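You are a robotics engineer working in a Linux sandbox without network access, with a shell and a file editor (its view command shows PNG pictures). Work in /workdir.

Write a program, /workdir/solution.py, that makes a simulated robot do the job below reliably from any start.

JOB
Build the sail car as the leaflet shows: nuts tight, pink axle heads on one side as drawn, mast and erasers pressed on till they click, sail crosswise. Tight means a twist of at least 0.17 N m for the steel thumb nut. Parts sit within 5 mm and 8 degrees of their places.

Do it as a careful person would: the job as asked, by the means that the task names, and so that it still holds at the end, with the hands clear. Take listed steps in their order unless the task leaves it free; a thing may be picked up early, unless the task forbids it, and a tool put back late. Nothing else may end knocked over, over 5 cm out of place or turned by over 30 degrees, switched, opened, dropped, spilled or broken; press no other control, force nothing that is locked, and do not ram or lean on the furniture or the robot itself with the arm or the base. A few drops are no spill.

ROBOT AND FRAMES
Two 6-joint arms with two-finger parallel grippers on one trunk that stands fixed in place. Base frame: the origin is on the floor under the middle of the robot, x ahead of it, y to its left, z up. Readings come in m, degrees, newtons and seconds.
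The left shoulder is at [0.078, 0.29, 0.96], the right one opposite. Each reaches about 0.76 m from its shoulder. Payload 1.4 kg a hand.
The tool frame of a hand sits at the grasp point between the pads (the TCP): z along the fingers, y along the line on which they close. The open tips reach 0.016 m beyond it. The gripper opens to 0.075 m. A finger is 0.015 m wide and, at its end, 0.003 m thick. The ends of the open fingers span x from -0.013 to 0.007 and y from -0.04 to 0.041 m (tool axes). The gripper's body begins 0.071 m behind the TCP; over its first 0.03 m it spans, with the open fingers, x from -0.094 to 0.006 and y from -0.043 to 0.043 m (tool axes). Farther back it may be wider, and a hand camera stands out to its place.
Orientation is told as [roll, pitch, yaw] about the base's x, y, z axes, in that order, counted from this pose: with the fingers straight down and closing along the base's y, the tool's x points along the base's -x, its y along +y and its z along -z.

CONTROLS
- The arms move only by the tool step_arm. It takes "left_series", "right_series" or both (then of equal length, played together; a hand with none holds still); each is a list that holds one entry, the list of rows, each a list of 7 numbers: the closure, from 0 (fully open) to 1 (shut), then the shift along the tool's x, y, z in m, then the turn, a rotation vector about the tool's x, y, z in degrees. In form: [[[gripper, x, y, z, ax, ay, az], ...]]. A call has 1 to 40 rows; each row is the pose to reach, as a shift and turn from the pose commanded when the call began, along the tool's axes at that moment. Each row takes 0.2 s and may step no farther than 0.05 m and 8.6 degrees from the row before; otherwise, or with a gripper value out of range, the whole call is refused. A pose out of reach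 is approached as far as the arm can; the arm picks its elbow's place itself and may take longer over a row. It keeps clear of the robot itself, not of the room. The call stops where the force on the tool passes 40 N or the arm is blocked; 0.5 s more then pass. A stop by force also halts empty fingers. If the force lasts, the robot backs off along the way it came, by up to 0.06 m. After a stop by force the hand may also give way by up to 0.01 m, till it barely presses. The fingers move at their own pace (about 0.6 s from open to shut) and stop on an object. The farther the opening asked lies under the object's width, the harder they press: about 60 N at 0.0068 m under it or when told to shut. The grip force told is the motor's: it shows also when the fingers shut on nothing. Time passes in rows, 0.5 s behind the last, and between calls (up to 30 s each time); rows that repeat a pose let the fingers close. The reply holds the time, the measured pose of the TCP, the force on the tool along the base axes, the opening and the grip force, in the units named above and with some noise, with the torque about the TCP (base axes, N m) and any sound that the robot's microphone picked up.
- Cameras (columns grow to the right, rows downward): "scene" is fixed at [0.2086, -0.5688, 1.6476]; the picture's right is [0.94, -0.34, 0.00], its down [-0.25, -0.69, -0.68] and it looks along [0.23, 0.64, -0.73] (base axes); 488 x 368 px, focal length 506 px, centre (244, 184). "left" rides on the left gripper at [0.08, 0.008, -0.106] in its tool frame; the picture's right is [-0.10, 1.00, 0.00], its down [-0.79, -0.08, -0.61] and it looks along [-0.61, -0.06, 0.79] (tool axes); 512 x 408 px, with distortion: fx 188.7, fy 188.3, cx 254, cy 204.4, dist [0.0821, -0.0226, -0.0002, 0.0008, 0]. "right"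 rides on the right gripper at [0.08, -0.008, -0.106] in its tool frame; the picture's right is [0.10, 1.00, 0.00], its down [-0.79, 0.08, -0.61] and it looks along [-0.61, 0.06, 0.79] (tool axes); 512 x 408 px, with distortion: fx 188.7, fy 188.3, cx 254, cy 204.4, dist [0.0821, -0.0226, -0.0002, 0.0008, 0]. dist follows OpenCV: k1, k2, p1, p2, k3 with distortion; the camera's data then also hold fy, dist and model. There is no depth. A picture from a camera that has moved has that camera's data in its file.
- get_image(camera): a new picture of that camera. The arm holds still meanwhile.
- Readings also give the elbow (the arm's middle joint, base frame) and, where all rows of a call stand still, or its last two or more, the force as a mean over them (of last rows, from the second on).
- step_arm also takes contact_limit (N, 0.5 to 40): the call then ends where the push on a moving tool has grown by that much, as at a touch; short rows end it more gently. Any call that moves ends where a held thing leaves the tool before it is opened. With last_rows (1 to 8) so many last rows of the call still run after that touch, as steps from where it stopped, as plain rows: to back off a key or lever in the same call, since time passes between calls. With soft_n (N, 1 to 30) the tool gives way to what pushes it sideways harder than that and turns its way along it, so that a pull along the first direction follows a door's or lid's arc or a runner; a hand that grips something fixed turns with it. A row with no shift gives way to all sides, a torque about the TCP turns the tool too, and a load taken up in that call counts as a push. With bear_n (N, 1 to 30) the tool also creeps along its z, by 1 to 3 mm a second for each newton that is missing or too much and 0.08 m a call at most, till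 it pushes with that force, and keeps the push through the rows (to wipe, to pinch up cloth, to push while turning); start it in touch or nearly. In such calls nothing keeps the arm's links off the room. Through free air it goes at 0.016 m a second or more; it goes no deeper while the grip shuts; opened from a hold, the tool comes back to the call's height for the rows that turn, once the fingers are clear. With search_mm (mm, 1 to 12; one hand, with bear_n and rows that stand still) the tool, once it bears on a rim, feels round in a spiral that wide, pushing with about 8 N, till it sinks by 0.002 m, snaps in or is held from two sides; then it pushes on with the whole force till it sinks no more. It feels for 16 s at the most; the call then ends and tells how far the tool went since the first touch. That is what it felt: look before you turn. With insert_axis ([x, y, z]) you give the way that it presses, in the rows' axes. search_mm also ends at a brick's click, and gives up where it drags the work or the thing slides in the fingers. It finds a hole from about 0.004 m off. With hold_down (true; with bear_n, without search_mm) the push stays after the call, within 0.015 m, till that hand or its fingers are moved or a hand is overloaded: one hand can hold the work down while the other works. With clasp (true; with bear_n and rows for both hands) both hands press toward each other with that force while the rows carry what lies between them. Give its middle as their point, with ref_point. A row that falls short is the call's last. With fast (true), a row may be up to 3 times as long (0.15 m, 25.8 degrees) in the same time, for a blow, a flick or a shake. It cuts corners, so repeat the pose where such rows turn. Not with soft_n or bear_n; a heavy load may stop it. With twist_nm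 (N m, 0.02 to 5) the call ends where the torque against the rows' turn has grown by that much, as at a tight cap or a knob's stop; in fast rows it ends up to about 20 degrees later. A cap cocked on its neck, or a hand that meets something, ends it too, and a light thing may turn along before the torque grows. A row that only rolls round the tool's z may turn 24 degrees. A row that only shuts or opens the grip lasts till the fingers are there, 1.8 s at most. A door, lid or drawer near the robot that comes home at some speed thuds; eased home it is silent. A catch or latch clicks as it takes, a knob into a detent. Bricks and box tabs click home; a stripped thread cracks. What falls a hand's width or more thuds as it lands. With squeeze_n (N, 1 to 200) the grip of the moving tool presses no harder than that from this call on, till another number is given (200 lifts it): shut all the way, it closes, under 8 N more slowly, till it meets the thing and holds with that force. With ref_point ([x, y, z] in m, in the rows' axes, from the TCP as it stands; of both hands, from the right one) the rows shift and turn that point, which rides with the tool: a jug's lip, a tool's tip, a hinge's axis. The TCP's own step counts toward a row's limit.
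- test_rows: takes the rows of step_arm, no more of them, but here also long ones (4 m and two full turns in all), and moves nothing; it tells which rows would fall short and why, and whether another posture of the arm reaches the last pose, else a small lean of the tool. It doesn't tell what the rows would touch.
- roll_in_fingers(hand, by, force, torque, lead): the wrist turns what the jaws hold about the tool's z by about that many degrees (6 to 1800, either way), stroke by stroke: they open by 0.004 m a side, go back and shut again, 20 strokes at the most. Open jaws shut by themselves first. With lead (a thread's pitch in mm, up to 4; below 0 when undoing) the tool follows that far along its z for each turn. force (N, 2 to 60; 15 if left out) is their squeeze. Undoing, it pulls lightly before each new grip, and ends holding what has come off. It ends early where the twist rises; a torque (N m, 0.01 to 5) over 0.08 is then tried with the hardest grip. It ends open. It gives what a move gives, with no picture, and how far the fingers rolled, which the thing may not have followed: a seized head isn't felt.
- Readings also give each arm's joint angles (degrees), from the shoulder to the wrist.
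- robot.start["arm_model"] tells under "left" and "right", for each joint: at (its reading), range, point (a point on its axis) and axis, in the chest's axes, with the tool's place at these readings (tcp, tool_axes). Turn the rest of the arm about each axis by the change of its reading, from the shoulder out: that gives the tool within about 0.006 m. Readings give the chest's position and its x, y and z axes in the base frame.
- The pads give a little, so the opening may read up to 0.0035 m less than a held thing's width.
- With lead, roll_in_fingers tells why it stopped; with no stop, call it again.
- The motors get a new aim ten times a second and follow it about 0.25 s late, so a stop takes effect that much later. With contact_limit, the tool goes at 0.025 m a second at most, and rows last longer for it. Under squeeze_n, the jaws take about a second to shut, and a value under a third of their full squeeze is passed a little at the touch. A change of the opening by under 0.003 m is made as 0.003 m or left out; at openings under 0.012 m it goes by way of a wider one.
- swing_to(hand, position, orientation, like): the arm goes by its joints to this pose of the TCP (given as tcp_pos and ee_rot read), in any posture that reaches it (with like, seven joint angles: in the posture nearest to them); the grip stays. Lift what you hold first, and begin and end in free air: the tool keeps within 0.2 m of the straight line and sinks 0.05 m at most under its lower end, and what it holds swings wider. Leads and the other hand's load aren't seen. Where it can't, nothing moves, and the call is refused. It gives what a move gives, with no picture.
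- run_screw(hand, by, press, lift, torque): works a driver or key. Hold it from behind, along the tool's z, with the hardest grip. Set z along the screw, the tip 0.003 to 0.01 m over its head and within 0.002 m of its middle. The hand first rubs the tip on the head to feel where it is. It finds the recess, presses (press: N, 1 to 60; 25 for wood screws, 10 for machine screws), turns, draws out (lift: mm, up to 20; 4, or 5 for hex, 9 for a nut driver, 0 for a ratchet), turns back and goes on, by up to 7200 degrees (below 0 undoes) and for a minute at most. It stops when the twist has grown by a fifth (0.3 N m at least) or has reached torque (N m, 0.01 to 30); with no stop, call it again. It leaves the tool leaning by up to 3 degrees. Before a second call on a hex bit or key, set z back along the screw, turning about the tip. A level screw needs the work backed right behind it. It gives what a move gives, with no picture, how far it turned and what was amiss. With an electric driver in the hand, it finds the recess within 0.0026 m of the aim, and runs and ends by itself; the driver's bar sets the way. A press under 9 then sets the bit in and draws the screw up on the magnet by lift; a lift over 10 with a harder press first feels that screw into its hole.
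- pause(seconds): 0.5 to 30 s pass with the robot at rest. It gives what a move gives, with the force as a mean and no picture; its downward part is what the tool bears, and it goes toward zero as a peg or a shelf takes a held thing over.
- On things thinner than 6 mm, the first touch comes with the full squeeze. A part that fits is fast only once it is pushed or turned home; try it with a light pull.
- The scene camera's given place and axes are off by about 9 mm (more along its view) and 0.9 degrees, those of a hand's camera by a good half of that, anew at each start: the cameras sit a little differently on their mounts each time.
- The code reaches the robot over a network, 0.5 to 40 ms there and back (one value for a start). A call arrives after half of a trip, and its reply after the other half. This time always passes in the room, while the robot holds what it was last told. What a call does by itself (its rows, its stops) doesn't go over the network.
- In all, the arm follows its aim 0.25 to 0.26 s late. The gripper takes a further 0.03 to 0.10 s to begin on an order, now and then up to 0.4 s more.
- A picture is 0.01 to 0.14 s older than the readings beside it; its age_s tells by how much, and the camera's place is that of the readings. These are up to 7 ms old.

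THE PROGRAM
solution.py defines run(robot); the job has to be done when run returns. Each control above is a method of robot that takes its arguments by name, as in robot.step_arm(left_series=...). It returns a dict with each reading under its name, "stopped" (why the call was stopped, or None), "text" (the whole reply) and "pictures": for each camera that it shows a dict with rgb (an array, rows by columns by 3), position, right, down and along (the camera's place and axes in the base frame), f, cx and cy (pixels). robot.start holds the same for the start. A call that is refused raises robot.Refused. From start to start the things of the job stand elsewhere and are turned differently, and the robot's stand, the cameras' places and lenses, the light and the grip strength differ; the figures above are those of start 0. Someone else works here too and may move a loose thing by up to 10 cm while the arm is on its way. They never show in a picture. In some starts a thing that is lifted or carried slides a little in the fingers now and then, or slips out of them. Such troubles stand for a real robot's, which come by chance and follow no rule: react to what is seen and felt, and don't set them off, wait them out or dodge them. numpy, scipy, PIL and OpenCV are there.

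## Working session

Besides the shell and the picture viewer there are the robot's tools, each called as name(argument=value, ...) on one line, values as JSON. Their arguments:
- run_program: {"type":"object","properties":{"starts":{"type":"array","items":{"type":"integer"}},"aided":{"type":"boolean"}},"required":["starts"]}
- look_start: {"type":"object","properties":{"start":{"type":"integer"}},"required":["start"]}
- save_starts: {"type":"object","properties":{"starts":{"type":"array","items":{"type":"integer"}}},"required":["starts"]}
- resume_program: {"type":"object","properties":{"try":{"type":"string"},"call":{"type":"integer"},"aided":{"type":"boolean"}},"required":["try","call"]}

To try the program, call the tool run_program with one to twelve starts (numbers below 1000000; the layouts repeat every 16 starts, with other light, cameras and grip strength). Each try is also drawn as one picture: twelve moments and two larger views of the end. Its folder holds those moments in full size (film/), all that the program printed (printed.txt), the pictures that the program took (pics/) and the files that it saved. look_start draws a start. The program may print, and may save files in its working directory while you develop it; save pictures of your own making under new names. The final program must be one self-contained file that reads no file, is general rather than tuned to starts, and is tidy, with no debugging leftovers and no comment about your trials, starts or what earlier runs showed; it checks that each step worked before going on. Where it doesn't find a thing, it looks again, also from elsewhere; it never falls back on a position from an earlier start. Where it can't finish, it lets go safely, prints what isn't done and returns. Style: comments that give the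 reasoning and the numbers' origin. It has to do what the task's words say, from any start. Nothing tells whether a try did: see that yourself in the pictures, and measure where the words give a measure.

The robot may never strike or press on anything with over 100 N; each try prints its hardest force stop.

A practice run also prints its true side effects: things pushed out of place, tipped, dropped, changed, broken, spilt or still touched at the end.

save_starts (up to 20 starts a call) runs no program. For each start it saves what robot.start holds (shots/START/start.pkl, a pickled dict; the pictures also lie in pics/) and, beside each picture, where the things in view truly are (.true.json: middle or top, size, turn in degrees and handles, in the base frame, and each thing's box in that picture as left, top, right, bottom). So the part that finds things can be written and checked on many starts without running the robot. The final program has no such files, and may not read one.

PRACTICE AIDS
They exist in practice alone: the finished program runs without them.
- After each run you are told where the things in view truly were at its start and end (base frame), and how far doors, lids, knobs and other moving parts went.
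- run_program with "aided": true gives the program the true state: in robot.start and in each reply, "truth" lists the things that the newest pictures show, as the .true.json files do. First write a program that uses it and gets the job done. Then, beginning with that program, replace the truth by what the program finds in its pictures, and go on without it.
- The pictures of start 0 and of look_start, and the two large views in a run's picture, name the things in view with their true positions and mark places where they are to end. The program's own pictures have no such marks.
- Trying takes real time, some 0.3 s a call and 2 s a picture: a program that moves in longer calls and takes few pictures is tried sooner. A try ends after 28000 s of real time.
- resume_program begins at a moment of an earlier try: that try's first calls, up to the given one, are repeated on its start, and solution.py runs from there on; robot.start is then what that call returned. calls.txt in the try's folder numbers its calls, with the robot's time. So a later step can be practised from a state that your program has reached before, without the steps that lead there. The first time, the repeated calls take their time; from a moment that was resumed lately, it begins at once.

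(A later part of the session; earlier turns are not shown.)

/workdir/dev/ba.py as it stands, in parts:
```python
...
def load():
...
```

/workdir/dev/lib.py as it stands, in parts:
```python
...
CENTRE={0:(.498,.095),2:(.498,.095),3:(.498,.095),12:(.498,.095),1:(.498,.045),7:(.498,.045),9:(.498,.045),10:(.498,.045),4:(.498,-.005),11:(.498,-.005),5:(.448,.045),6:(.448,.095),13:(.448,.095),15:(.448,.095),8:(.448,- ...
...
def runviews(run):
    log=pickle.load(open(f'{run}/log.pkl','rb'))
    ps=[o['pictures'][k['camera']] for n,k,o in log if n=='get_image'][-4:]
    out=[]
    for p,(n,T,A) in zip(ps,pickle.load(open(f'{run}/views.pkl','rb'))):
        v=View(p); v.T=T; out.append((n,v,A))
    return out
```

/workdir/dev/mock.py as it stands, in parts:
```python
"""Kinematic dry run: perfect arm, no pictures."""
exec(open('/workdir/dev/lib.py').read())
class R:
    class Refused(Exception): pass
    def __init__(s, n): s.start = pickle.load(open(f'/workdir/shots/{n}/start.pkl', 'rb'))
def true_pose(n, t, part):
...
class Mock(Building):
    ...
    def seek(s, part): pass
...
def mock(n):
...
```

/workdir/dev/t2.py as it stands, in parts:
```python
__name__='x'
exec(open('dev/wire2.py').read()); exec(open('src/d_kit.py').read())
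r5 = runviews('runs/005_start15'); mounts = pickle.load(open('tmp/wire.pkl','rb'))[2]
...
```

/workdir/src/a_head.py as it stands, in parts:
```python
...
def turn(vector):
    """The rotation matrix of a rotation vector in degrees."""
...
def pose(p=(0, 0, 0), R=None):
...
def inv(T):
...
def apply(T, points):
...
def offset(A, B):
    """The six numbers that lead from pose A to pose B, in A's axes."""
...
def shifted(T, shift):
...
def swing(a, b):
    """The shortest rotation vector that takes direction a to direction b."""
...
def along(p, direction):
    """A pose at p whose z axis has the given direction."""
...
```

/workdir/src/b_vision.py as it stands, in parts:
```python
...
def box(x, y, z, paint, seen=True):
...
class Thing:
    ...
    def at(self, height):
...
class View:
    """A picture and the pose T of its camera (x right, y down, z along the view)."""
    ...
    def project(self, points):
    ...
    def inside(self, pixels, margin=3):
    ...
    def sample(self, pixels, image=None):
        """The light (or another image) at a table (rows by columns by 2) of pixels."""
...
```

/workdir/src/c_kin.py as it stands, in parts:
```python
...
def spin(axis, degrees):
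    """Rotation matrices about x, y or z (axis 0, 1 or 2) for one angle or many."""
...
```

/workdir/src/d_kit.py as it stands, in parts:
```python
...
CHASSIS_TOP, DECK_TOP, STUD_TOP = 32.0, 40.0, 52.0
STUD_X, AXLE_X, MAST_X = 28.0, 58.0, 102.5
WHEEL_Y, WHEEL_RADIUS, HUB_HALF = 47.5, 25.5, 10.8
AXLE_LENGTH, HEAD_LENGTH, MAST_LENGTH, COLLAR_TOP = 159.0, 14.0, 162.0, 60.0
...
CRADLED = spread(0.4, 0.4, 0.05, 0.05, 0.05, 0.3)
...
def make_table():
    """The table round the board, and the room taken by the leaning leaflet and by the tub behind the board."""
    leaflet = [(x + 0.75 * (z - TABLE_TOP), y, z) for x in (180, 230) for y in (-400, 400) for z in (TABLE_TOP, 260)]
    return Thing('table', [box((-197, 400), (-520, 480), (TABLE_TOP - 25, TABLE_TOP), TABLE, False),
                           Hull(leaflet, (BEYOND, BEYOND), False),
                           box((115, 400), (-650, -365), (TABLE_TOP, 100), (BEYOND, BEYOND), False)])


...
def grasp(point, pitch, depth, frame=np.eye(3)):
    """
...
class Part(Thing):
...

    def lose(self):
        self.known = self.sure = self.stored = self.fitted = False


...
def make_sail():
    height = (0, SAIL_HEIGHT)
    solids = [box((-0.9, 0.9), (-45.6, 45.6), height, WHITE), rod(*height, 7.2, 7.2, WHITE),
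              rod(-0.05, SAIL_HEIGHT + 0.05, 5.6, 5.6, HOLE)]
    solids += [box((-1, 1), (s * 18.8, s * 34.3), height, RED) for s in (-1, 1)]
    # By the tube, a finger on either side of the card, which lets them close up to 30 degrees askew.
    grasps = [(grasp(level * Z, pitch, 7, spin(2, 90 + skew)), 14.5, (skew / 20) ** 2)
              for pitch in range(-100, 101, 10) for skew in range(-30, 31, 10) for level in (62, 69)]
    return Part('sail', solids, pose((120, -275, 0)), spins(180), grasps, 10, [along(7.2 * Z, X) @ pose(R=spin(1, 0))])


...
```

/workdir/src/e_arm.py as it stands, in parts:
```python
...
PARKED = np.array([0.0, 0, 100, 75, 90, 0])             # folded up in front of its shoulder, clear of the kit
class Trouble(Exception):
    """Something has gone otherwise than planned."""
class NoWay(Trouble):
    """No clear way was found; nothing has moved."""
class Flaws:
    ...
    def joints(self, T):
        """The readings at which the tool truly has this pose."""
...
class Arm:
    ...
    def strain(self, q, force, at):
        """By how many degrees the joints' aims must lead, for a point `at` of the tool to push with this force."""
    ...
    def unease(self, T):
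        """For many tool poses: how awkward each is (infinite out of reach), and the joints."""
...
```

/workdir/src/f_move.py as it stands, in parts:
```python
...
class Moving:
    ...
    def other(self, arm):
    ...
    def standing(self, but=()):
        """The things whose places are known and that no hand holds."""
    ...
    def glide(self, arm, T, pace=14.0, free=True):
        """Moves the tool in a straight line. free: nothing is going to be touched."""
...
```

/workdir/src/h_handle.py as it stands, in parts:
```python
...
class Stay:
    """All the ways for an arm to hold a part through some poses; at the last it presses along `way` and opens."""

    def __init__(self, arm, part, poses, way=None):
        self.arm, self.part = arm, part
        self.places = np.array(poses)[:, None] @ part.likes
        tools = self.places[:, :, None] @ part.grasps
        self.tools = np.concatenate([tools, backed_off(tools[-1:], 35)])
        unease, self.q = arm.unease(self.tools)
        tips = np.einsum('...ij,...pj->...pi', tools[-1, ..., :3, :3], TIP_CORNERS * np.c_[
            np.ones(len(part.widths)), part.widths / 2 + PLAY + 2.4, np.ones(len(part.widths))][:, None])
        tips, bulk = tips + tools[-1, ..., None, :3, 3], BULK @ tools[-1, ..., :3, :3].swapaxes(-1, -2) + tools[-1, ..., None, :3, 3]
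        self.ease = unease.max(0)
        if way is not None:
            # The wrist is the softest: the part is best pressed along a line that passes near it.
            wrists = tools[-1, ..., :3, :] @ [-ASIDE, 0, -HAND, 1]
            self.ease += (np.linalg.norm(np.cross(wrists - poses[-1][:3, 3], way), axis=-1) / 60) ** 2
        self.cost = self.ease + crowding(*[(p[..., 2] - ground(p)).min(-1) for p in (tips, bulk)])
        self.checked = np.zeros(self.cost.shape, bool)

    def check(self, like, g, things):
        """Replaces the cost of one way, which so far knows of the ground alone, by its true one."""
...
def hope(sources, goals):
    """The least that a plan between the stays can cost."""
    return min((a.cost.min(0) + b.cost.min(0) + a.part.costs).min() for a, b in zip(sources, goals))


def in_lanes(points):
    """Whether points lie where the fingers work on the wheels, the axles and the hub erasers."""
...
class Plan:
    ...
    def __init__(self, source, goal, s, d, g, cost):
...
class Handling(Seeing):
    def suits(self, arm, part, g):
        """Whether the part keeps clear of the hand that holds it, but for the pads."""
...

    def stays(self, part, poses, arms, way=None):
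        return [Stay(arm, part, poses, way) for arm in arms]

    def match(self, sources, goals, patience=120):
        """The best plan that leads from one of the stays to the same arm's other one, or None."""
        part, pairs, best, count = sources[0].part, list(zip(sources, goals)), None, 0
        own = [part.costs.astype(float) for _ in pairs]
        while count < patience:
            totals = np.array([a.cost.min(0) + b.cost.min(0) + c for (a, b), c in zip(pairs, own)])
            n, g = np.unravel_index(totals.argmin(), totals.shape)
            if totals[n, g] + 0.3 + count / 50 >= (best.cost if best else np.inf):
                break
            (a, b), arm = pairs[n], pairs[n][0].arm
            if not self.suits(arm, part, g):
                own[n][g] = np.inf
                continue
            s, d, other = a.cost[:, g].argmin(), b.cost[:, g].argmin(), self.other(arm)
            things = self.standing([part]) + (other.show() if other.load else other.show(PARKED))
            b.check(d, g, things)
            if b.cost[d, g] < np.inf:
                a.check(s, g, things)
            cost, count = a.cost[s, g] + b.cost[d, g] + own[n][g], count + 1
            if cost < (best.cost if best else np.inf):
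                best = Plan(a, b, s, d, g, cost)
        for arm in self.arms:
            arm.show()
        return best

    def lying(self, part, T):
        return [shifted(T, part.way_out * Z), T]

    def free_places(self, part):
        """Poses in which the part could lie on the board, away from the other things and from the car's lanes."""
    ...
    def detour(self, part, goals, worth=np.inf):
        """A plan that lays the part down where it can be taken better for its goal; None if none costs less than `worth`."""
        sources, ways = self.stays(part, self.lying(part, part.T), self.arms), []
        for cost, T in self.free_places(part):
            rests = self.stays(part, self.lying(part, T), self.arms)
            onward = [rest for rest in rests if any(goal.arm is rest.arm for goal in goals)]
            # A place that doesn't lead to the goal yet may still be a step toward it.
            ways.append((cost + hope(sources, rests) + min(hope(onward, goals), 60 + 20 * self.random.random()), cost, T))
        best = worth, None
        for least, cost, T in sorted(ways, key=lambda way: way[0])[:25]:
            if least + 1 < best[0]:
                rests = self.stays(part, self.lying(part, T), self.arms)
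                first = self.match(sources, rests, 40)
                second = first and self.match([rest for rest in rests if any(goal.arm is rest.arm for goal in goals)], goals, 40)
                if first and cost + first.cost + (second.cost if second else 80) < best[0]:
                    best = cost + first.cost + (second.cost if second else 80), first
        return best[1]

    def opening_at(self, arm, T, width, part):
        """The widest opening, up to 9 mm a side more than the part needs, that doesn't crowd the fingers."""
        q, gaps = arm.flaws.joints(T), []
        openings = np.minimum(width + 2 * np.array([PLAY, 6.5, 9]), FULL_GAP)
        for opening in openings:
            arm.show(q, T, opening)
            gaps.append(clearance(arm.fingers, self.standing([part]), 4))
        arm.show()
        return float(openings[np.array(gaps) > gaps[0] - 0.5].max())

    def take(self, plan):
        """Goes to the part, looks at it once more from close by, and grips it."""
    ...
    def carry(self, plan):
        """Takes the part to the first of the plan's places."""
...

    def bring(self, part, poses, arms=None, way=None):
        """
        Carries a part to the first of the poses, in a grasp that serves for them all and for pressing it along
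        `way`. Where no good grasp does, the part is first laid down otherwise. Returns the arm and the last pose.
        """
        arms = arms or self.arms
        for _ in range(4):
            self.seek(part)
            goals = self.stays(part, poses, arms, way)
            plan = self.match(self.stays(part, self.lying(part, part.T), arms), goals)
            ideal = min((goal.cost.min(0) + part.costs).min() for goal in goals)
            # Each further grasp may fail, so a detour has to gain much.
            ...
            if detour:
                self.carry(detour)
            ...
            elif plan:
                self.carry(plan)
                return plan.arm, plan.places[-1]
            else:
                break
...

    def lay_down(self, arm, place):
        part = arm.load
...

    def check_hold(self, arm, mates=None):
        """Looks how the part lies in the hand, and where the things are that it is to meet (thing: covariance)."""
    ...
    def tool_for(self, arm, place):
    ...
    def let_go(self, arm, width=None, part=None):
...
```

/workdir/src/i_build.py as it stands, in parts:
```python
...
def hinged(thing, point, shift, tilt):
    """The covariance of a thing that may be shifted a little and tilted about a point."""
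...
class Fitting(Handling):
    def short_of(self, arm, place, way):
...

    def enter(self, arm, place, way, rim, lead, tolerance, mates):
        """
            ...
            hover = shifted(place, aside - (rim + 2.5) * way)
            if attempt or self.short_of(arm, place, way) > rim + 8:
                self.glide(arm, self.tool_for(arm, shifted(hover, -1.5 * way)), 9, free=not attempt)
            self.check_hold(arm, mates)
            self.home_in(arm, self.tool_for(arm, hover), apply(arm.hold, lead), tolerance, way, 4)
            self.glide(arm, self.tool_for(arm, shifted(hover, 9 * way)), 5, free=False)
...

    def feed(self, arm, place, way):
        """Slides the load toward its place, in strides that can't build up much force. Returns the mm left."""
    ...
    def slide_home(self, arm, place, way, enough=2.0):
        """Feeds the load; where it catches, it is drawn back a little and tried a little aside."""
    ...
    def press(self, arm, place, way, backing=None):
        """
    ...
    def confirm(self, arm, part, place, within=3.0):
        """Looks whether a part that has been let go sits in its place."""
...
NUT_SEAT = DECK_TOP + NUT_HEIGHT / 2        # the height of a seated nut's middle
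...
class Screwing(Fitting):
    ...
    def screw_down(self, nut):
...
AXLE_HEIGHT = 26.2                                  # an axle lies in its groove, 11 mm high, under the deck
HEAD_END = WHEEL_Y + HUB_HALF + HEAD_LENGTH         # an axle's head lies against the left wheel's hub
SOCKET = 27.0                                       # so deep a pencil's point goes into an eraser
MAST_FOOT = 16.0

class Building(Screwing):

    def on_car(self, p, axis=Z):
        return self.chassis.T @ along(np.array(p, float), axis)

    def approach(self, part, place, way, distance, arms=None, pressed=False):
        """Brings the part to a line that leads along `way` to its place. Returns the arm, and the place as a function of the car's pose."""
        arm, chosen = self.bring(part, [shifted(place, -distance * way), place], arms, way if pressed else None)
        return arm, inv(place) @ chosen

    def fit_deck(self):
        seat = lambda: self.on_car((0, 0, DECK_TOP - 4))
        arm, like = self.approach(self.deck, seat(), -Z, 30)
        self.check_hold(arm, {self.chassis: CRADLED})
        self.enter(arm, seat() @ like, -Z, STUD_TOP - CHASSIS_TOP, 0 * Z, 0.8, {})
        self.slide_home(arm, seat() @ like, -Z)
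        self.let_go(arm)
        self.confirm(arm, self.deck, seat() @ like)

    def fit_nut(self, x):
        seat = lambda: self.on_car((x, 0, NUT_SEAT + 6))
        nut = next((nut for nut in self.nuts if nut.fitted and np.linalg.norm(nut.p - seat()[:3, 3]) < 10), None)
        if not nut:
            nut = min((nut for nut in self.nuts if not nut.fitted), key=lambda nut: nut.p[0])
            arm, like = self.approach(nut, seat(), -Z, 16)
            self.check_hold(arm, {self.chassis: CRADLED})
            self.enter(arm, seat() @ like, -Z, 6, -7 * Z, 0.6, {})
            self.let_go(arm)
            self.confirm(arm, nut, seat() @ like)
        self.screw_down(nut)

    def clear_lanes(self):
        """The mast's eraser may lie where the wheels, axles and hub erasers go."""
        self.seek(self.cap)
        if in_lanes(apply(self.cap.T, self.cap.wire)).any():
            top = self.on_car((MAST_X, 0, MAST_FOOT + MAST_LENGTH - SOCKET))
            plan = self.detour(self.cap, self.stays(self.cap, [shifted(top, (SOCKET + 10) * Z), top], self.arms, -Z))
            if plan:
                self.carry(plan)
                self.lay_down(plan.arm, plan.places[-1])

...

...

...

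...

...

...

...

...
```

```bash
cd /workdir; python - <<'E'
p='src/i_build.py'; s=open(p).read()
s=s[:s.index('class Building(Screwing):')]
s+='''class Building(Screwing):

    def on_car(self, p, axis=Z):
        return self.chassis.T @ along(np.array(p, float), axis)

    def on_mast(self, height):
        """A pose on the mast, turned as the car is."""
        return pose(self.mast.at(height), turn(swing(Z, self.mast.axis)) @ self.chassis.T[:3, :3])

    def approach(self, part, seat, way, distance, mates, arms=None, pressed=False):
        """Brings the part before its seat(), looks at it and its mates, and returns the arm and the seat as held."""
        arm = self.bring(part, [shifted(seat(), -distance * way), seat()], arms, way if pressed else None)
        self.check_hold(arm, mates)
        return arm, part.nearest(seat())

    def fit_deck(self):
        seat = partial(self.on_car, (0, 0, DECK_TOP - 4))
        arm, place = self.approach(self.deck, seat, -Z, 26, {self.chassis: CRADLED})
        self.enter(arm, place, -Z, STUD_TOP - CHASSIS_TOP, 0 * Z, 0.8)
        self.slide_home(arm, place, -Z)
        self.let_go(arm)
        self.confirm(arm, self.deck, place)

    def fit_nut(self, x):
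        seat = partial(self.on_car, (x, 0, NUT_SEAT + 6))
        nut = next((nut for nut in self.nuts if nut.fitted and np.linalg.norm(nut.p - seat()[:3, 3]) < 10), None)
        if not nut:
            nut = min((nut for nut in self.nuts if not nut.fitted), key=lambda nut: nut.p[0])
            arm, place = self.approach(nut, seat, -Z, 13, {self.chassis: CRADLED})
            self.enter(arm, place, -Z, 6, -7 * Z, 0.6)
            self.let_go(arm)
            self.confirm(arm, nut, place)
        self.screw_down(nut)

    def clear_lanes(self):
        """The mast's eraser may lie where the wheels, axles and hub erasers go."""
        self.seek(self.cap)
        if in_lanes(apply(self.cap.T, self.cap.wire)).any():
            top = self.on_car((MAST_X, 0, MAST_FOOT + MAST_LENGTH - SOCKET))
            plan = self.detour(self.cap, self.stays(self.cap, [shifted(top, (SOCKET + 10) * Z), top], self.arms, -Z))
            if plan:
                self.carry(plan)
                self.lay_down(plan.arm, plan.places[-1])

    def fit_wheel(self, wheel, x, side):
        # The hub passes the chassis by 1.7 mm and the tyre its frame by 2.4 mm.
        seat = partial(along, (x, side * (WHEEL_Y + 0.3), WHEEL_RADIUS), Y)
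        arm, place = self.approach(wheel, seat, -Z, 23, {})
        self.enter(arm, place, -Z, 16, 0 * Z, 1.0)
        self.slide_home(arm, place, -Z)
        self.let_go(arm)
        self.confirm(arm, wheel, place, 3.5)

    def fit_axle(self, axle, x):
        seat, rim = partial(self.on_car, (x, HEAD_END, AXLE_HEIGHT), -Y), AXLE_LENGTH - HEAD_LENGTH
        arm, place = self.approach(axle, seat, -Y, rim + 12, {self.chassis: CRADLED})
        self.enter(arm, place, place[:3, 2], rim, AXLE_LENGTH * Z, 1.5)
        self.slide_home(arm, place, place[:3, 2])
        self.let_go(arm)
        self.confirm(arm, axle, place)

    def fit_hub(self, hub, axle):
        seat = lambda: axle.T @ pose((AXLE_LENGTH - SOCKET) * Z)
        arm, place = self.approach(hub, seat, -axle.axis, SOCKET + 12, {}, [self.right], True)
        back = self.stays(axle, [axle.T], [self.left], axle.axis)
        plan = self.match(back, back)
        if not plan:
            raise NoWay('no way to hold the axle against its eraser')
        self.take(plan)
        home, way = plan.places[-1], -place[:3, 2]
        self.enter(arm, place, way, SOCKET, 0 * Z, 1.2)
        self.feed(arm, place, way)
        clicked = self.press(arm, place, way, home)
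        self.let_go(arm)
        self.let_go(self.left)
        self.confirm(self.left, axle, home)
        self.confirm(arm, hub, place)

    def fit_mast(self):
        seat, rim = partial(self.on_car, (MAST_X, 0, MAST_FOOT)), CHASSIS_TOP - MAST_FOOT
        arm, place = self.approach(self.mast, seat, -Z, rim + 8, {self.chassis: CRADLED}, pressed=True)
        self.enter(arm, place, -Z, rim, 0 * Z, 0.6)
        self.feed(arm, place, -Z)
        clicked = self.press(arm, place, -Z)
        self.let_go(arm)
        self.confirm(arm, self.mast, place)

    def fit_sail(self):
        seat, rim = partial(self.on_mast, COLLAR_TOP), MAST_LENGTH - COLLAR_TOP
        arm, place = self.approach(self.sail, seat, -Z, rim + 12, {self.mast: hinged(self.mast, self.mast.p, 0.3, 0.5)})
        self.enter(arm, place, -self.mast.axis, rim, 0 * Z, 1.2)
        self.slide_home(arm, place, -self.mast.axis)
        self.let_go(arm)
        self.confirm(arm, self.sail, place)

    def fit_cap(self):
        seat = partial(self.on_mast, MAST_LENGTH - SOCKET)
        arm, place = self.approach(self.cap, seat, -Z, SOCKET + 12, {self.mast: hinged(self.mast, self.mast.p, 0.3, 0.5)}, pressed=True)
        self.enter(arm, place, -self.mast.axis, SOCKET, 0 * Z, 1.2)
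        self.feed(arm, place, -self.mast.axis)
        clicked = self.press(arm, place, -self.mast.axis)
        self.let_go(arm)
        self.confirm(arm, self.cap, place)

    def steps(self):
        yield 'deck', self.fit_deck
        for x in (-STUD_X, STUD_X):
            yield 'nut', partial(self.fit_nut, x)
        yield 'clear', self.clear_lanes
        for wheel, side, x in zip(self.wheels, (1, 1, -1, -1), (AXLE_X, -AXLE_X) * 2):
            yield 'wheel', partial(self.fit_wheel, wheel, x, side)
        for axle, x in zip(self.axles, (-AXLE_X, AXLE_X)):
            yield 'axle', partial(self.fit_axle, axle, x)
        for hub, axle in zip(self.hubs, self.axles):
            yield 'hub', partial(self.fit_hub, hub, axle)
        yield 'mast', self.fit_mast
        yield 'sail', self.fit_sail
        yield 'cap', self.fit_cap
'''
s=s.replace('''    def enter(self, arm, place, way, rim, lead, tolerance, mates):''','''    def enter(self, arm, place, way, rim, lead, tolerance):''')
s=s.replace('''            if attempt or self.short_of(arm, place, way) > rim + 8:
                self.glide(arm, self.tool_for(arm, shifted(hover, -1.5 * way)), 9, free=not attempt)
            self.check_hold(arm, mates)
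''','''            self.glide(arm, self.tool_for(arm, shifted(hover, -0.5 * way)), 9, free=not attempt)
            if attempt:
                self.check_hold(arm)
''')
open(p,'w').write(s)
p='src/h_handle.py'; s=open(p).read()
s=s.replace("return plan.arm, plan.places[-1]","return plan.arm").replace("Returns the arm and the last pose.","Returns the arm.")
open(p,'w').write(s)
p='src/d_kit.py'; s=open(p).read()
s=s.replace('''    def lose(self):''','''    def nearest(self, place):
        """Of the poses that look like `place`, the one nearest to the part's own."""
        like = max(place @ self.likes, key=lambda T: (T[:3, :3] * self.T[:3, :3]).sum())
        return pose(like[:3, 3], turn(swing(self.axis, like[:3, 2])) @ self.T[:3, :3]) if self.round else like

    def lose(self):''')
open(p,'w').write(s)
E
cat > dev/t8.py <<'E'
__name__ = 'x'
exec(open('/workdir/dev/mock.py').read())
n = int(sys.argv[1]); c = mock(n)
c.deck.T = pose((0, 0, 36)); c.mast.T = pose((MAST_X, 0, MAST_FOOT))
for w, side, x in zip(c.wheels, (1, 1, -1, -1), (AXLE_X, -AXLE_X) * 2): w.T = along((x, side * WHEEL_Y, 25.5), Y)
for a, x in zip(c.axles, (-58, 58)): a.T = along((x, HEAD_END, 26), -Y)
def show(part, poses, way=None, arms=None, top=3):
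    for st in c.stays(part, poses, arms or c.arms, way):
        arm = st.arm; things = c.standing([part]) + c.other(arm).show(PARKED)
        print(part.name, arm.name, 'finite', np.isfinite(st.cost).sum(), 'min %.1f' % st.cost.min())
        out = 0
        for k in range(400):
            tot = np.where(st.checked, np.inf, st.cost + part.costs); l, g = np.unravel_index(tot.argmin(), tot.shape)
            if tot[l, g] == np.inf: break
            if not c.suits(arm, part, g): st.cost[:, g] = np.inf; continue
            st.check(l, g, things)
            if st.cost[l, g] < np.inf:
                T = st.tools[-2, l, g]; q = st.q[-2, l, g]
                print('   k', k, 'cost %.1f' % st.cost[l, g], 'z', T[:3, 2], 'x', T[:3, 0], 'q', q.round(), 'g', part.grasps[g][:3, 3].round(), way is not None and arm.strain(q, way, apply(inv(T), poses[-1][:3, 3])))
                out += 1
                if out >= top: break
        print('   tried', k)
top = c.on_mast(COLLAR_TOP)
show(c.sail, [shifted(top, 114 * Z), top])
show(c.sail, c.lying(c.sail, c.sail.T))
c.sail.T = top
top = c.on_mast(MAST_LENGTH - SOCKET)
show(c.cap, [shifted(top, 39 * Z), top], -Z)
for a in c.axles:
    s = a.T @ pose((AXLE_LENGTH - SOCKET) * Z)
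    show(c.hubs[0], [shifted(s, -39 * Y), s], Y, [c.right])
    show(a, [a.T], -Y, [c.left])
E
timeout 300 python dev/t8.py 4
```

```text
sail left finite 28 min 0.3
   k 10 cost 2.5 z [-0. -1. -0.] x [ 0.  0. -1.] q [ 14.  68.  66. -44.  14.  -0.] g [-0. -8. 63.] False
   k 11 cost 2.5 z [-0. -1. -0.] x [ 0.  0. -1.] q [ 14.  67.  67. -43.  14.  -0.] g [-0. -8. 70.] False
   k 21 cost 3.0 z [ 0.16 -0.93 -0.34] x [-0.06  0.34 -0.94] q [ 17.  55.  64.  10.  33. -34.] g [ 1. -8. 73.] False
   tried 21
sail right finite 29 min 0.3
   k 18 cost 2.9 z [ 0.  1. -0.] x [-0. -0. -1.] q [ 12.  67.  68. -45.  13.  -0.] g [-0. -8. 63.] False
   k 19 cost 2.8 z [ 0.  1. -0.] x [-0. -0. -1.] q [ 12.  66.  68. -44.  13.  -0.] g [-0. -8. 70.] False
   k 21 cost 2.7 z [ 0.16  0.93 -0.34] x [-0.06 -0.34 -0.94] q [ 16.  55.  65.  10.  32. -35.] g [-1. -8. 73.] False
   tried 21
sail left finite 0 min inf
   tried 0
sail right finite 49 min 0.6
   k 28 cost 3.9 z [ 0.26  0.72 -0.64] x [-0.22 -0.6  -0.77] q [ -9.  66.  45.  56.  41. -73.] g [-2. -6. 75.] False
   tried 49
mast eraser left finite 256 min 3.2
   k 0 cost 3.3 z [ 0.66 -0.38 -0.64] x [-0.56  0.32 -0.77] q [29. 45. 65. 20. 89. -0.] g [-7.  0. 27.] [ 0.    0.43  0.3   0.93  0.   -0.  ]
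   k 1 cost 3.4 z [ 0.72 -0.26 -0.64] x [-0.6   0.22 -0.77] q [31. 46. 64. 21. 99.  7.] g [-7.  0. 27.] [ 0.    0.43  0.29  0.92 -0.08  0.  ]
   k 2 cost 3.5 z [ 0.59 -0.49 -0.64] x [-0.49  0.41 -0.77] q [27. 46. 64. 21. 80. -8.] g [-7.  0. 27.] [ 0.    0.43  0.29  0.91  0.09 -0.  ]
   tried 2
mast eraser right finite 260 min 3.1
   k 0 cost 3.2 z [ 0.66  0.38 -0.64] x [-0.56 -0.32 -0.77] q [28. 44. 67. 19. 89. -1.] g [-7.  0. 27.] [ 0.    0.43  0.3   0.93  0.01 -0.  ]
   k 1 cost 3.2 z [ 0.72  0.26 -0.64] x [-0.6  -0.22 -0.77] q [30. 44. 67. 20. 98.  7.] g [-7.  0. 27.] [ 0.    0.43  0.29  0.92 -0.07  0.  ]
   k 2 cost 3.3 z [ 0.59  0.49 -0.64] x [-0.49 -0.41 -0.77] q [26. 45. 66. 20. 80. -9.] g [-7.  0. 27.] [ 0.    0.43  0.29  0.91  0.09 -0.  ]
   tried 2
hub eraser right finite 388 min 4.2
   k 0 cost 7.9 z [-0.    0.64 -0.77] x [0.   0.77 0.64] q [ 10.  46. 107.  19.  51. 103.] g [-7.  0. 27.] [ 0.27 -0.02 -0.05 -0.18 -0.59  0.  ]
   k 2 cost 5.8 z [-0.3   0.5  -0.81] x [0.17 0.87 0.47] q [ 12.  56.  81.  56.  57. 103.] g [-8.  0. 26.] [ 0.27 -0.03 -0.05 -0.23 -0.72  0.  ]
   k 3 cost 5.3 z [-0.    0.64 -0.77] x [0.   0.77 0.64] q [ 10.  45. 107.  20.  51. 103.] g [-8.  0. 28.] [ 0.27 -0.02 -0.05 -0.18 -0.6   0.  ]
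   tried 3
axle left finite 366 min 4.8
   k 0 cost 8.2 z [-0.   -0.64 -0.77] x [ 0.   -0.77  0.64] q [ 14.  46. 106.  16.  51. 108.] g [5. 0. 2.] [ 0.27 -0.03 -0.06 -0.24 -0.57  0.  ]
   k 2 cost 7.4 z [-0.3  -0.5  -0.81] x [ 0.17 -0.87  0.47] q [ 15.  57.  80.  55.  56. 107.] g [6. 0. 3.] [ 0.27 -0.03 -0.06 -0.29 -0.7   0.  ]
   k 3 cost 6.7 z [-0.   -0.64 -0.77] x [ 0.   -0.77  0.64] q [ 14.  46. 106.  16.  51. 108.] g [ 5.  0. -0.] [ 0.27 -0.03 -0.06 -0.24 -0.57  0.  ]
   tried 3
hub eraser right finite 299 min 3.9
   k 0 cost 6.0 z [-0.    0.64 -0.77] x [0.   0.77 0.64] q [  8.  67.  61.  45.  50. 100.] g [-7.  0. 27.] [ 0.36 -0.02 -0.03 -0.14 -0.6   0.  ]
   k 1 cost 5.6 z [ 0.3   0.5  -0.81] x [-0.17  0.87  0.47] q [ 11.  52.  89.  13.  64. 102.] g [-8.  0. 26.] [ 0.36 -0.03 -0.05 -0.21 -0.73  0.  ]
   k 2 cost 6.1 z [-0.    0.64 -0.77] x [0.   0.77 0.64] q [  8.  67.  61.  45.  50. 101.] g [-7.  0. 23.] [ 0.36 -0.02 -0.03 -0.15 -0.6   0.  ]
   tried 2
axle left finite 282 min 4.2
   k 0 cost 7.5 z [-0.   -0.64 -0.77] x [ 0.   -0.77  0.64] q [ 11.  68.  61.  43.  51. 104.] g [5. 0. 2.] [ 0.36 -0.02 -0.04 -0.19 -0.58  0.  ]
   k 1 cost 6.9 z [ 0.3  -0.5  -0.81] x [-0.17 -0.87  0.47] q [ 14.  54.  87.  12.  66. 105.] g [6. 0. 3.] [ 0.36 -0.03 -0.06 -0.26 -0.71  0.  ]
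   k 2 cost 6.1 z [-0.   -0.64 -0.77] x [ 0.   -0.77  0.64] q [ 11.  68.  61.  43.  51. 104.] g [ 5.  0. -0.] [ 0.36 -0.02 -0.04 -0.19 -0.58  0.  ]
   tried 2
```

```bash
cd /workdir; cat > dev/t9.py <<'E'
__name__ = 'x'
exec(open('/workdir/dev/mock.py').read())
for n in (4, 1, 0, 8, 5, 6, 14):
    c = mock(n)
    c.deck.T = pose((0, 0, 36)); c.mast.T = pose((MAST_X, 0, MAST_FOOT))
    for w, side, x in zip(c.wheels, (1, 1, -1, -1), (AXLE_X, -AXLE_X) * 2): w.T = along((x, side * WHEEL_Y, 25.5), Y)
    for a, x in zip(c.axles, (-58, 58)): a.T = along((x, HEAD_END, 26), -Y)
    for h, a in zip(c.hubs, c.axles): h.T = a.T @ pose(132 * Z)
    spec = [(level, pitch, skew) for pitch in range(-100, 101, 5) for skew in range(-40, 41, 10) for level in (40, 50, 62, 69)]
    s = c.sail
    s.grasps = np.array([grasp(level * Z, pitch, 7, spin(2, 90 + skew)) for level, pitch, skew in spec]); s.widths = np.full(len(spec), 14.5); s.costs = np.array([(k[2] / 20) ** 2 for k in spec])
    top = c.on_mast(COLLAR_TOP)
    print('LAYOUT', n, CENTRE[n])
    for yaw in (0, -20, -40, -60):
        t = top @ pose(R=spin(2, yaw))
        p = c.match(c.stays(s, c.lying(s, s.T), c.arms), c.stays(s, [shifted(t, 114 * Z), t, top], c.arms), 400)
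        if p:
            g = [i for i in range(len(spec)) if np.allclose(s.grasps[i], p.grasp)][0]
            print('  ', yaw, p.arm.name, '%.1f' % p.cost, spec[g], (s.T @ p.like @ p.grasp)[:3, 2], *[p.arm.flaws.joints(T @ p.grasp).round() for T in (s.T @ p.like, p.places[0], p.places[-1])])
        else: print('  ', yaw, None)
E
timeout 550 python dev/t9.py
```

```text
LAYOUT 4 (0.498, -0.005)
   0 None
   -20 None
   -40 right 6.9 (69, 50, -20) [ 0.26  0.72 -0.64] [ -9.  66.  45.  56.  41. -73.] [28. 46. 45. 40. 89. -1.] [ 21.  58.  46.  38.  55. -36.]
   -60 right 8.0 (69, 50, -20) [ 0.26  0.72 -0.64] [ -9.  66.  45.  56.  41. -73.] [ 32.  50.  37.  46. 107.  15.] [ 21.  58.  46.  38.  55. -36.]
LAYOUT 1 (0.498, 0.045)
   0 None
   -20 None
   -40 None
   -60 None
LAYOUT 0 (0.498, 0.095)
   0 None
   -20 None
   -40 None
   -60 None
LAYOUT 8 (0.448, -0.005)
   0 right 4.5 (69, 50, -20) [ 0.26  0.72 -0.64] [-10.  51.  73.  44.  41. -74.] [ 23.  44.  45.  52.  56. -34.] [ 23.  43.  72.  25.  56. -34.]
   -20 right 2.7 (69, 50, -20) [ 0.26  0.72 -0.64] [-10.  51.  73.  44.  41. -74.] [ 27.  34.  63.  35.  72. -15.] [ 23.  43.  72.  25.  56. -34.]
   -40 right 2.4 (69, 45, -20) [ 0.24  0.66 -0.71] [ -8.  51.  70.  47.  46. -73.] [31. 37. 55. 42. 91.  1.] [ 24.  46.  64.  34.  60. -36.]
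   -60 right 2.7 (69, 50, -20) [ 0.26  0.72 -0.64] [-10.  51.  73.  44.  41. -74.] [ 36.  35.  62.  36. 109.  17.] [ 23.  43.  72.  25.  56. -34.]
LAYOUT 5 (0.448, 0.045)
   0 None
   -20 right 3.5 (69, 50, -20) [ 0.26  0.72 -0.64] [ -4.  48.  79.  34.  43. -65.] [ 32.  42.  51.  39.  76. -12.] [ 28.  49.  64.  26.  59. -30.]
   -40 right 3.1 (69, 50, -20) [ 0.26  0.72 -0.64] [ -4.  48.  79.  34.  43. -65.] [36. 40. 54. 36. 95.  4.] [ 28.  49.  64.  26.  59. -30.]
   -60 right 5.2 (69, 50, -20) [ 0.26  0.72 -0.64] [ -4.  48.  79.  34.  43. -65.] [ 40.  46.  43.  45. 113.  21.] [ 28.  49.  64.  26.  59. -30.]
LAYOUT 6 (0.448, 0.095)
   0 None
   -20 None
   -40 None
   -60 None
LAYOUT 14 (0.448, 0.145)
   0 left 3.7 (69, 65, 10) [ 0.16 -0.89 -0.42] [ 31.  69.  54.   3.  47. -26.] [  2.  39.  59.  58.  28. -63.] [  2.  42.  80.  34.  28. -63.]
   -20 None
   -40 None
   -60 None
```

```bash
cd /workdir; cat > dev/t10.py <<'E'
exec(open('/workdir/dev/lib.py').read())
# flatten scene+right pictures on the table level, around the sail's store
tiles = []
for n in range(16):
    st = pickle.load(open(f'shots/{n}/start.pkl', 'rb'))
    B = np.r_[CENTRE[n], .751] * 1000
    row = []
    for cam in ('scene',):
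        v = View(st['pictures'][cam])
        xs, ys = np.arange(450, -200, -2.5), np.arange(-150, -800, -2.5)
        P = np.dstack(np.broadcast_arrays(xs[:, None], ys, -11.0)) + B
        px = v.project(P); im = (v.sample(px, v.rgb) * v.inside(px)[..., None]).clip(0, 255).astype(np.uint8).copy()
        f = lambda x, y: (int((-150 - y) / 2.5), int((450 - x) / 2.5))
        cv2.rectangle(im, f(115, -365), f(400, -650), (255, 0, 0), 1); cv2.putText(im, str(n), (3, 15), 0, 0.5, (255, 0, 0))
        tiles.append(im)
cv2.imwrite('tmp/a.jpg', np.vstack([np.hstack(tiles[i:i + 4]) for i in range(0, 16, 4)])[..., ::-1])
E
timeout 100 python dev/t10.py
```

```text
(no output)
```

View /workdir/tmp/a.jpg

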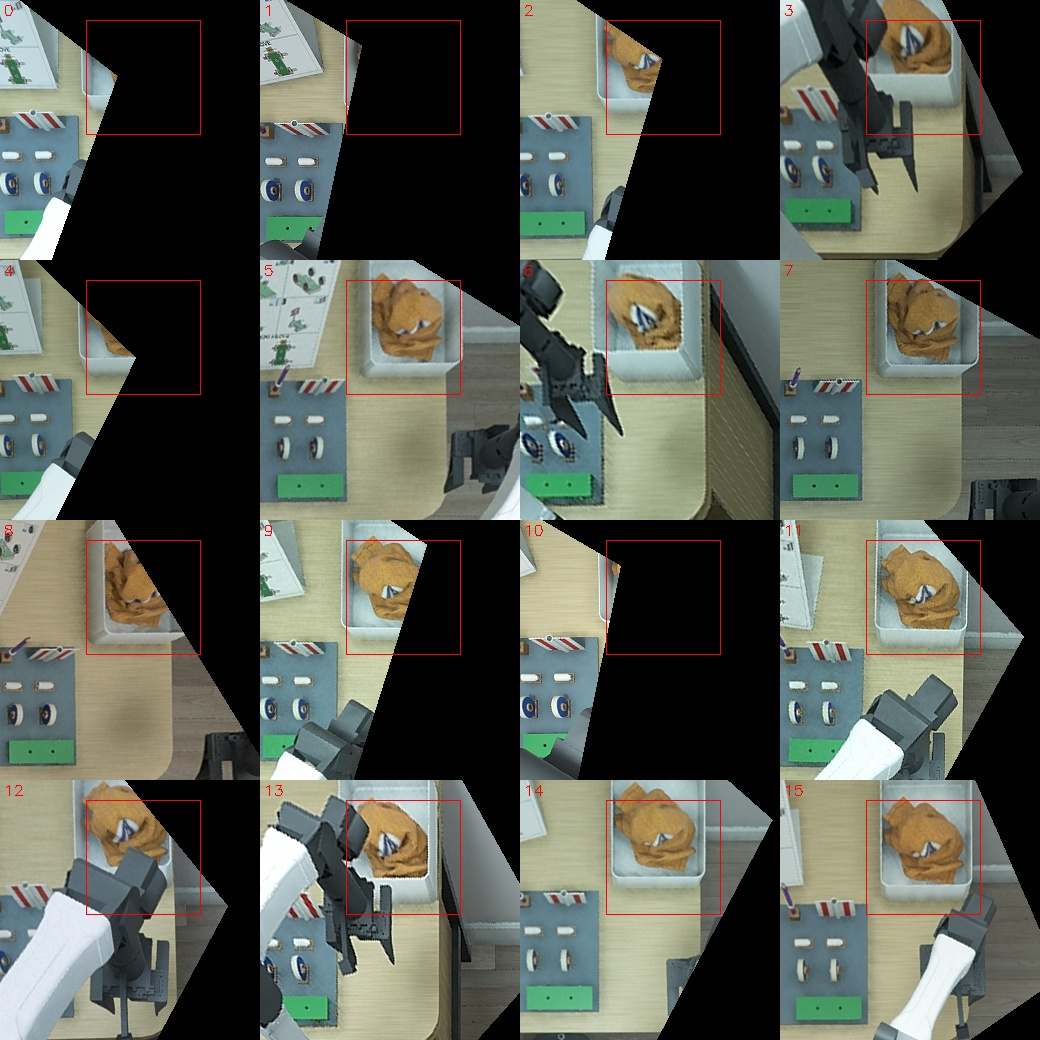

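```bash
cd /workdir; python - <<'E'
p='src/h_handle.py'; s=open(p).read()
s=s.replace('''    def __init__(self, arm, part, poses, way=None):''','''    def __init__(self, arm, part, poses, way=None, extra=0.0):''')
s=s.replace("        self.ease = unease.max(0)\n","        self.ease = unease.max(0) + extra\n")
s=s.replace('''    return min((a.cost.min(0) + b.cost.min(0) + a.part.costs).min() for a, b in zip(sources, goals))''',
'''    return min((a.cost.min(0) + b.cost.min(0) + a.part.costs).min() for a in sources for b in goals if a.arm is b.arm)''')
s=s.replace('''    def stays(self, part, poses, arms, way=None):
        return [Stay(arm, part, poses, way) for arm in arms]
''','''    def stays(self, part, poses, way=None, extra=0.0):
        return [Stay(arm, part, poses, way, extra) for arm in self.arms]

    def lying(self, part, T):
        return self.stays(part, [shifted(T, part.way_out * Z), T])
''')
s=s.replace('''    def lying(self, part, T):
        return [shifted(T, part.way_out * Z), T]

''','')
s=s.replace('''        """The best plan that leads from one of the stays to the same arm's other one, or None."""
        part, pairs, best, count = sources[0].part, list(zip(sources, goals)), None, 0
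''','''        """The best plan that leads from one of the sources to one of the goals, or None."""
        part, best, count = sources[0].part, None, 0
        pairs = [(a, b) for a in sources for b in goals if a.arm is b.arm]
''')
a=s.index("        sources, ways = self.stays(part, self.lying"); b=s.index("    def opening_at")
s=s[:a]+'''        sources, ways = self.lying(part, part.T), []
        for cost, T in self.free_places(part):
            rests = self.lying(part, T)
            # A place that doesn't lead to the goal yet may still be a step toward it.
            ways.append((cost + hope(sources, rests) + min(hope(rests, goals), 60 + 20 * self.random.random()), cost, T))
        best = worth, None
        for least, cost, T in sorted(ways, key=lambda way: way[0])[:25]:
            if least + 1 < best[0]:
                rests = self.lying(part, T)
                first = self.match(sources, rests, 40)
                second = first and self.match(rests, goals, 40)
                if first and cost + first.cost + (second.cost if second else 80) < best[0]:
                    best = cost + first.cost + (second.cost if second else 80), first
        return best[1]

'''+s[b:]
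a=s.index("    def bring(self"); b=s.index("    def lay_down")
s=s[:a]+'''    def bring(self, part, goals):
        """Carries a part to one of the goals. Where no good grasp serves, it is first laid down otherwise."""
        for _ in range(4):
            self.seek(part)
            plan = self.match(self.lying(part, part.T), goals)
            ideal = min((goal.cost.min(0) + part.costs).min() for goal in goals)
            # Each further grasp may fail, so a detour has to gain much.
            detour = (not plan or plan.cost > ideal + 12) and self.detour(part, goals, plan.cost - 8 if plan else np.inf)
            if detour:
                self.carry(detour)
                self.lay_down(detour.arm, detour.places[-1])
            elif plan:
                self.carry(plan)
                return plan
            else:
                break
        raise NoWay('no way to take the %s to its place' % part.name)

'''+s[b:]
open(p,'w').write(s)

p='src/i_build.py'; s=open(p).read()
s=s.replace('''    def approach(self, part, seat, way, distance, mates, arms=None, pressed=False):
        """Brings the part before its seat(), looks at it and its mates, and returns the arm and the seat as held."""
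        arm = self.bring(part, [shifted(seat(), -distance * way), seat()], arms, way if pressed else None)
''','''    def approach(self, part, seat, way, distance, mates, pressed=False, only=None):
        """Brings the part before its seat(), looks at it and its mates, and returns the arm and the seat as held."""
        goals = self.stays(part, [shifted(seat(), -distance * way), seat()], way if pressed else None)
        arm = self.bring(part, [goal for goal in goals if only in (None, goal.arm)]).arm
''')
s=s.replace("top], self.arms, -Z))","top], -Z))").replace("{}, [self.right], True)","{}, True, self.right)")
s=s.replace("back = self.stays(axle, [axle.T], [self.left], axle.axis)","back = [Stay(self.left, axle, [axle.T], axle.axis)]")
a=s.index("    def fit_sail"); b=s.index("    def fit_cap")
s=s[:a]+'''    def fit_sail(self):
        """High over the mast the arms reach only straight ahead, so the sail may have to go on askew."""
        sail, rim, goals = self.sail, MAST_LENGTH - COLLAR_TOP, []
        for yaw in range(-60, 61, 20):
            route = [self.on_mast(MAST_LENGTH + 12, yaw), self.on_mast(COLLAR_TOP, yaw)]
            goals += self.stays(sail, route, extra=6) + self.stays(sail, route + [self.on_mast(COLLAR_TOP)], extra=abs(yaw) / 60)
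        plan = self.bring(sail, goals)
        arm, yaw = plan.arm, offset(self.on_mast(0), plan.places[0])[5]
        self.check_hold(arm, {self.mast: hinged(self.mast, self.mast.p, 0.3, 0.5)})
        self.enter(arm, self.on_mast(COLLAR_TOP, yaw), -self.mast.axis, rim, 0 * Z, 1.2)
        self.slide_home(arm, self.on_mast(COLLAR_TOP, yaw), -self.mast.axis)
        self.swivel(arm, plan.places[-1])

    def swivel(self, arm, T):
        """Turns the sail on the mast till it stands as in pose T, and lets it go."""
        place = self.on_mast(COLLAR_TOP, offset(self.on_mast(0), T)[5])
        self.glide(arm, self.tool_for(arm, place), free=False)
        self.let_go(arm)
        self.confirm(arm, self.sail, place)

    def square_sail(self):
        for _ in range(4):
            yaw = (offset(self.on_mast(0), self.sail.T)[5] + 90) % 180 - 90
            if abs(yaw) < 3:
                return
            goals = [goal for end in (0, 180 * np.sign(yaw)) for goal in self.stays(
                self.sail, [self.on_mast(COLLAR_TOP, each) for each in np.linspace(yaw, end, 4)])]
            plan = self.match(self.stays(self.sail, [self.sail.T]), goals)
            if not plan:
                raise NoWay('no hand can turn the sail')
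            self.take(plan)
            self.swivel(plan.arm, plan.places[-1])
        raise Trouble('the sail does not stay crosswise')

'''+s[b:]
s=s.replace('''    def on_mast(self, height):
        """A pose on the mast, turned as the car is."""
        return pose(self.mast.at(height), turn(swing(Z, self.mast.axis)) @ self.chassis.T[:3, :3])''','''    def on_mast(self, height, yaw=0):
        """A pose on the mast, turned so far from the car's own heading."""
        return pose(self.mast.at(height), turn(swing(Z, self.mast.axis)) @ self.chassis.T[:3, :3] @ spin(2, yaw))''')
s=s.replace("        yield 'cap', self.fit_cap","        yield 'square', self.square_sail\n        yield 'cap', self.fit_cap")
open(p,'w').write(s)

p='src/d_kit.py'; s=open(p).read()
s=s.replace("box((115, 400), (-650, -365)","box((130, 400), (-650, -355)")
s=s.replace('''              for pitch in range(-100, 101, 10) for skew in range(-30, 31, 10) for level in (62, 69)]''','''              for pitch in range(-100, 101, 5) for skew in range(-20, 21, 10) for level in (62, 69)]''')
s=s.replace("[along(7.2 * Z, X) @ pose(R=spin(1, 0))])","[np.eye(4)], 40)")
open(p,'w').write(s)
E
timeout 580 python dev/mock.py "[0,4]" hub,mast,sail,square,cap,clear
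```

```text
LAYOUT 0 (0.498, 0.095)
    stroke left 0 230
    stroke left 10 210
    mast eraser left cost 2.5 src z[ 0.17 -0.05 -0.98] dst z[ 0.15  0.09 -0.98] at [-104.  -81.    8.] q[41. 47. 86. 44. 99. 71.] g [11.  0. 21.]
  clear cpu 1.9 sim 14
    hub eraser right cost 7.8 src z[-0.  0. -1.] dst z[-0. -0. -1.] at [-111. -166.    8.] q[ 44.  43.  94.  42.  90. -76.] g [-12.   0.  21.]
    hub eraser right cost 11.4 src z[ 0.09 -0.15 -0.98] dst z[ 0.17  0.17 -0.97] at [-58. -60.  26.] q[ 43.  52.  74.  40.  89. -47.] g [11.  0. 21.]
    press deg/N 1.0 0.61
  hub cpu 4.3 sim 56
    hub eraser right cost 4.9 src z[-0.  0. -1.] dst z[-0. -0. -1.] at [-111. -166.    8.] q[ 44.  43.  94.  42.  90. -76.] g [-12.   0.  21.]
    hub eraser right cost 10.2 src z[ 0.25 -0.43 -0.87] dst z[ 0.42  0.5  -0.76] at [ 58. -60.  26.] q[ 23.  54.  90.  -2.  73. 111.] g [-9.  0. 27.]
    press deg/N 0.7 0.61
  hub cpu 5.8 sim 57
    mast right cost 7.1 src z[ 0.81  0.3  -0.5 ] dst z[ 0.66  0.56 -0.5 ] at [102.   0.  16.] q[35. 58. 67. -5. 86. -2.] g [-3.  0. 81.]
    press deg/N 1.08 False
  mast cpu 1.0 sim 22
    sail right cost 3.3 src z[ 0.26  0.72 -0.64] dst z[ 0.59  0.49 -0.64] at [ 120. -280.    0.] q[  6.  46.  88.   2.  64. -24.] g [-2. -6. 75.]
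    sail right cost 3.2 src z[ 0.6   0.72 -0.34] dst z[ 0.16  0.93 -0.34] at [103.   0.  76.] q[ 26.  65.  47.  10.  40. -25.] g [-1. -8. 73.]
  sail cpu 2.2 sim 40
  square cpu 0.0 sim 0
    mast eraser left cost 7.7 src z[ 0.56  0.32 -0.77] dst z[ 0.72 -0.26 -0.64] at [103.   0. 151.] q[21. 34. 83. 13. 91.  1.] g [-8.  0. 28.]
    press deg/N 0.94 False
  cap cpu 0.8 sim 25
total cpu 23 sim 520
LAYOUT 4 (0.498, -0.005)
    stroke right 10 210
    stroke right 35 130
    mast eraser right cost 2.2 src z[-0.17  0.05 -0.98] dst z[-0.09  0.15 -0.98] at [-101. -106.    8.] q[ 21.  42. 101.  39.  80.  81.] g [11.  0. 17.]
  clear cpu 2.0 sim 16
    hub eraser right cost 15.9 src z[-0.  0. -1.] dst z[-0.18  0.   -0.98] at [-58. -60.  26.] q[ 22.  51.  76.  62.  86. 112.] g [-12.   0.  21.]
    press deg/N 0.94 0.58
  hub cpu 1.2 sim 30
    hub eraser right cost 15.1 src z[-0.  0. -1.] dst z[ 0.18  0.   -0.98] at [ 58. -60.  26.] q[ 20.  57.  65.  48.  94. 110.] g [-12.   0.  21.]
    press deg/N 0.96 0.59
  hub cpu 1.5 sim 30
    mast right cost 5.0 src z[ 0.63  0.11 -0.77] dst z[ 0.56  0.32 -0.77] at [102.   0.  16.] q[28. 58. 55. 27. 89. -1.] g [-3.  0. 82.]
    press deg/N 0.71 False
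  mast cpu 1.4 sim 21
    sail right cost 8.4 src z[ 0.26  0.72 -0.64] dst z[ 0.26  0.72 -0.64] at [103.   0.  76.] q[ 21.  58.  46.  38.  55. -36.] g [-2. -6. 75.]
  sail cpu 0.9 sim 26
  square cpu 0.0 sim 0
    mast eraser right cost 7.6 src z[ 0.25 -0.43 -0.87] dst z[ 0.75  0.43 -0.5 ] at [103.   0. 151.] q[28. 38. 85. -3. 88. -1.] g [-9.  0. 27.]
    press deg/N 1.12 False
  cap cpu 0.8 sim 20
total cpu 38 sim 468
```

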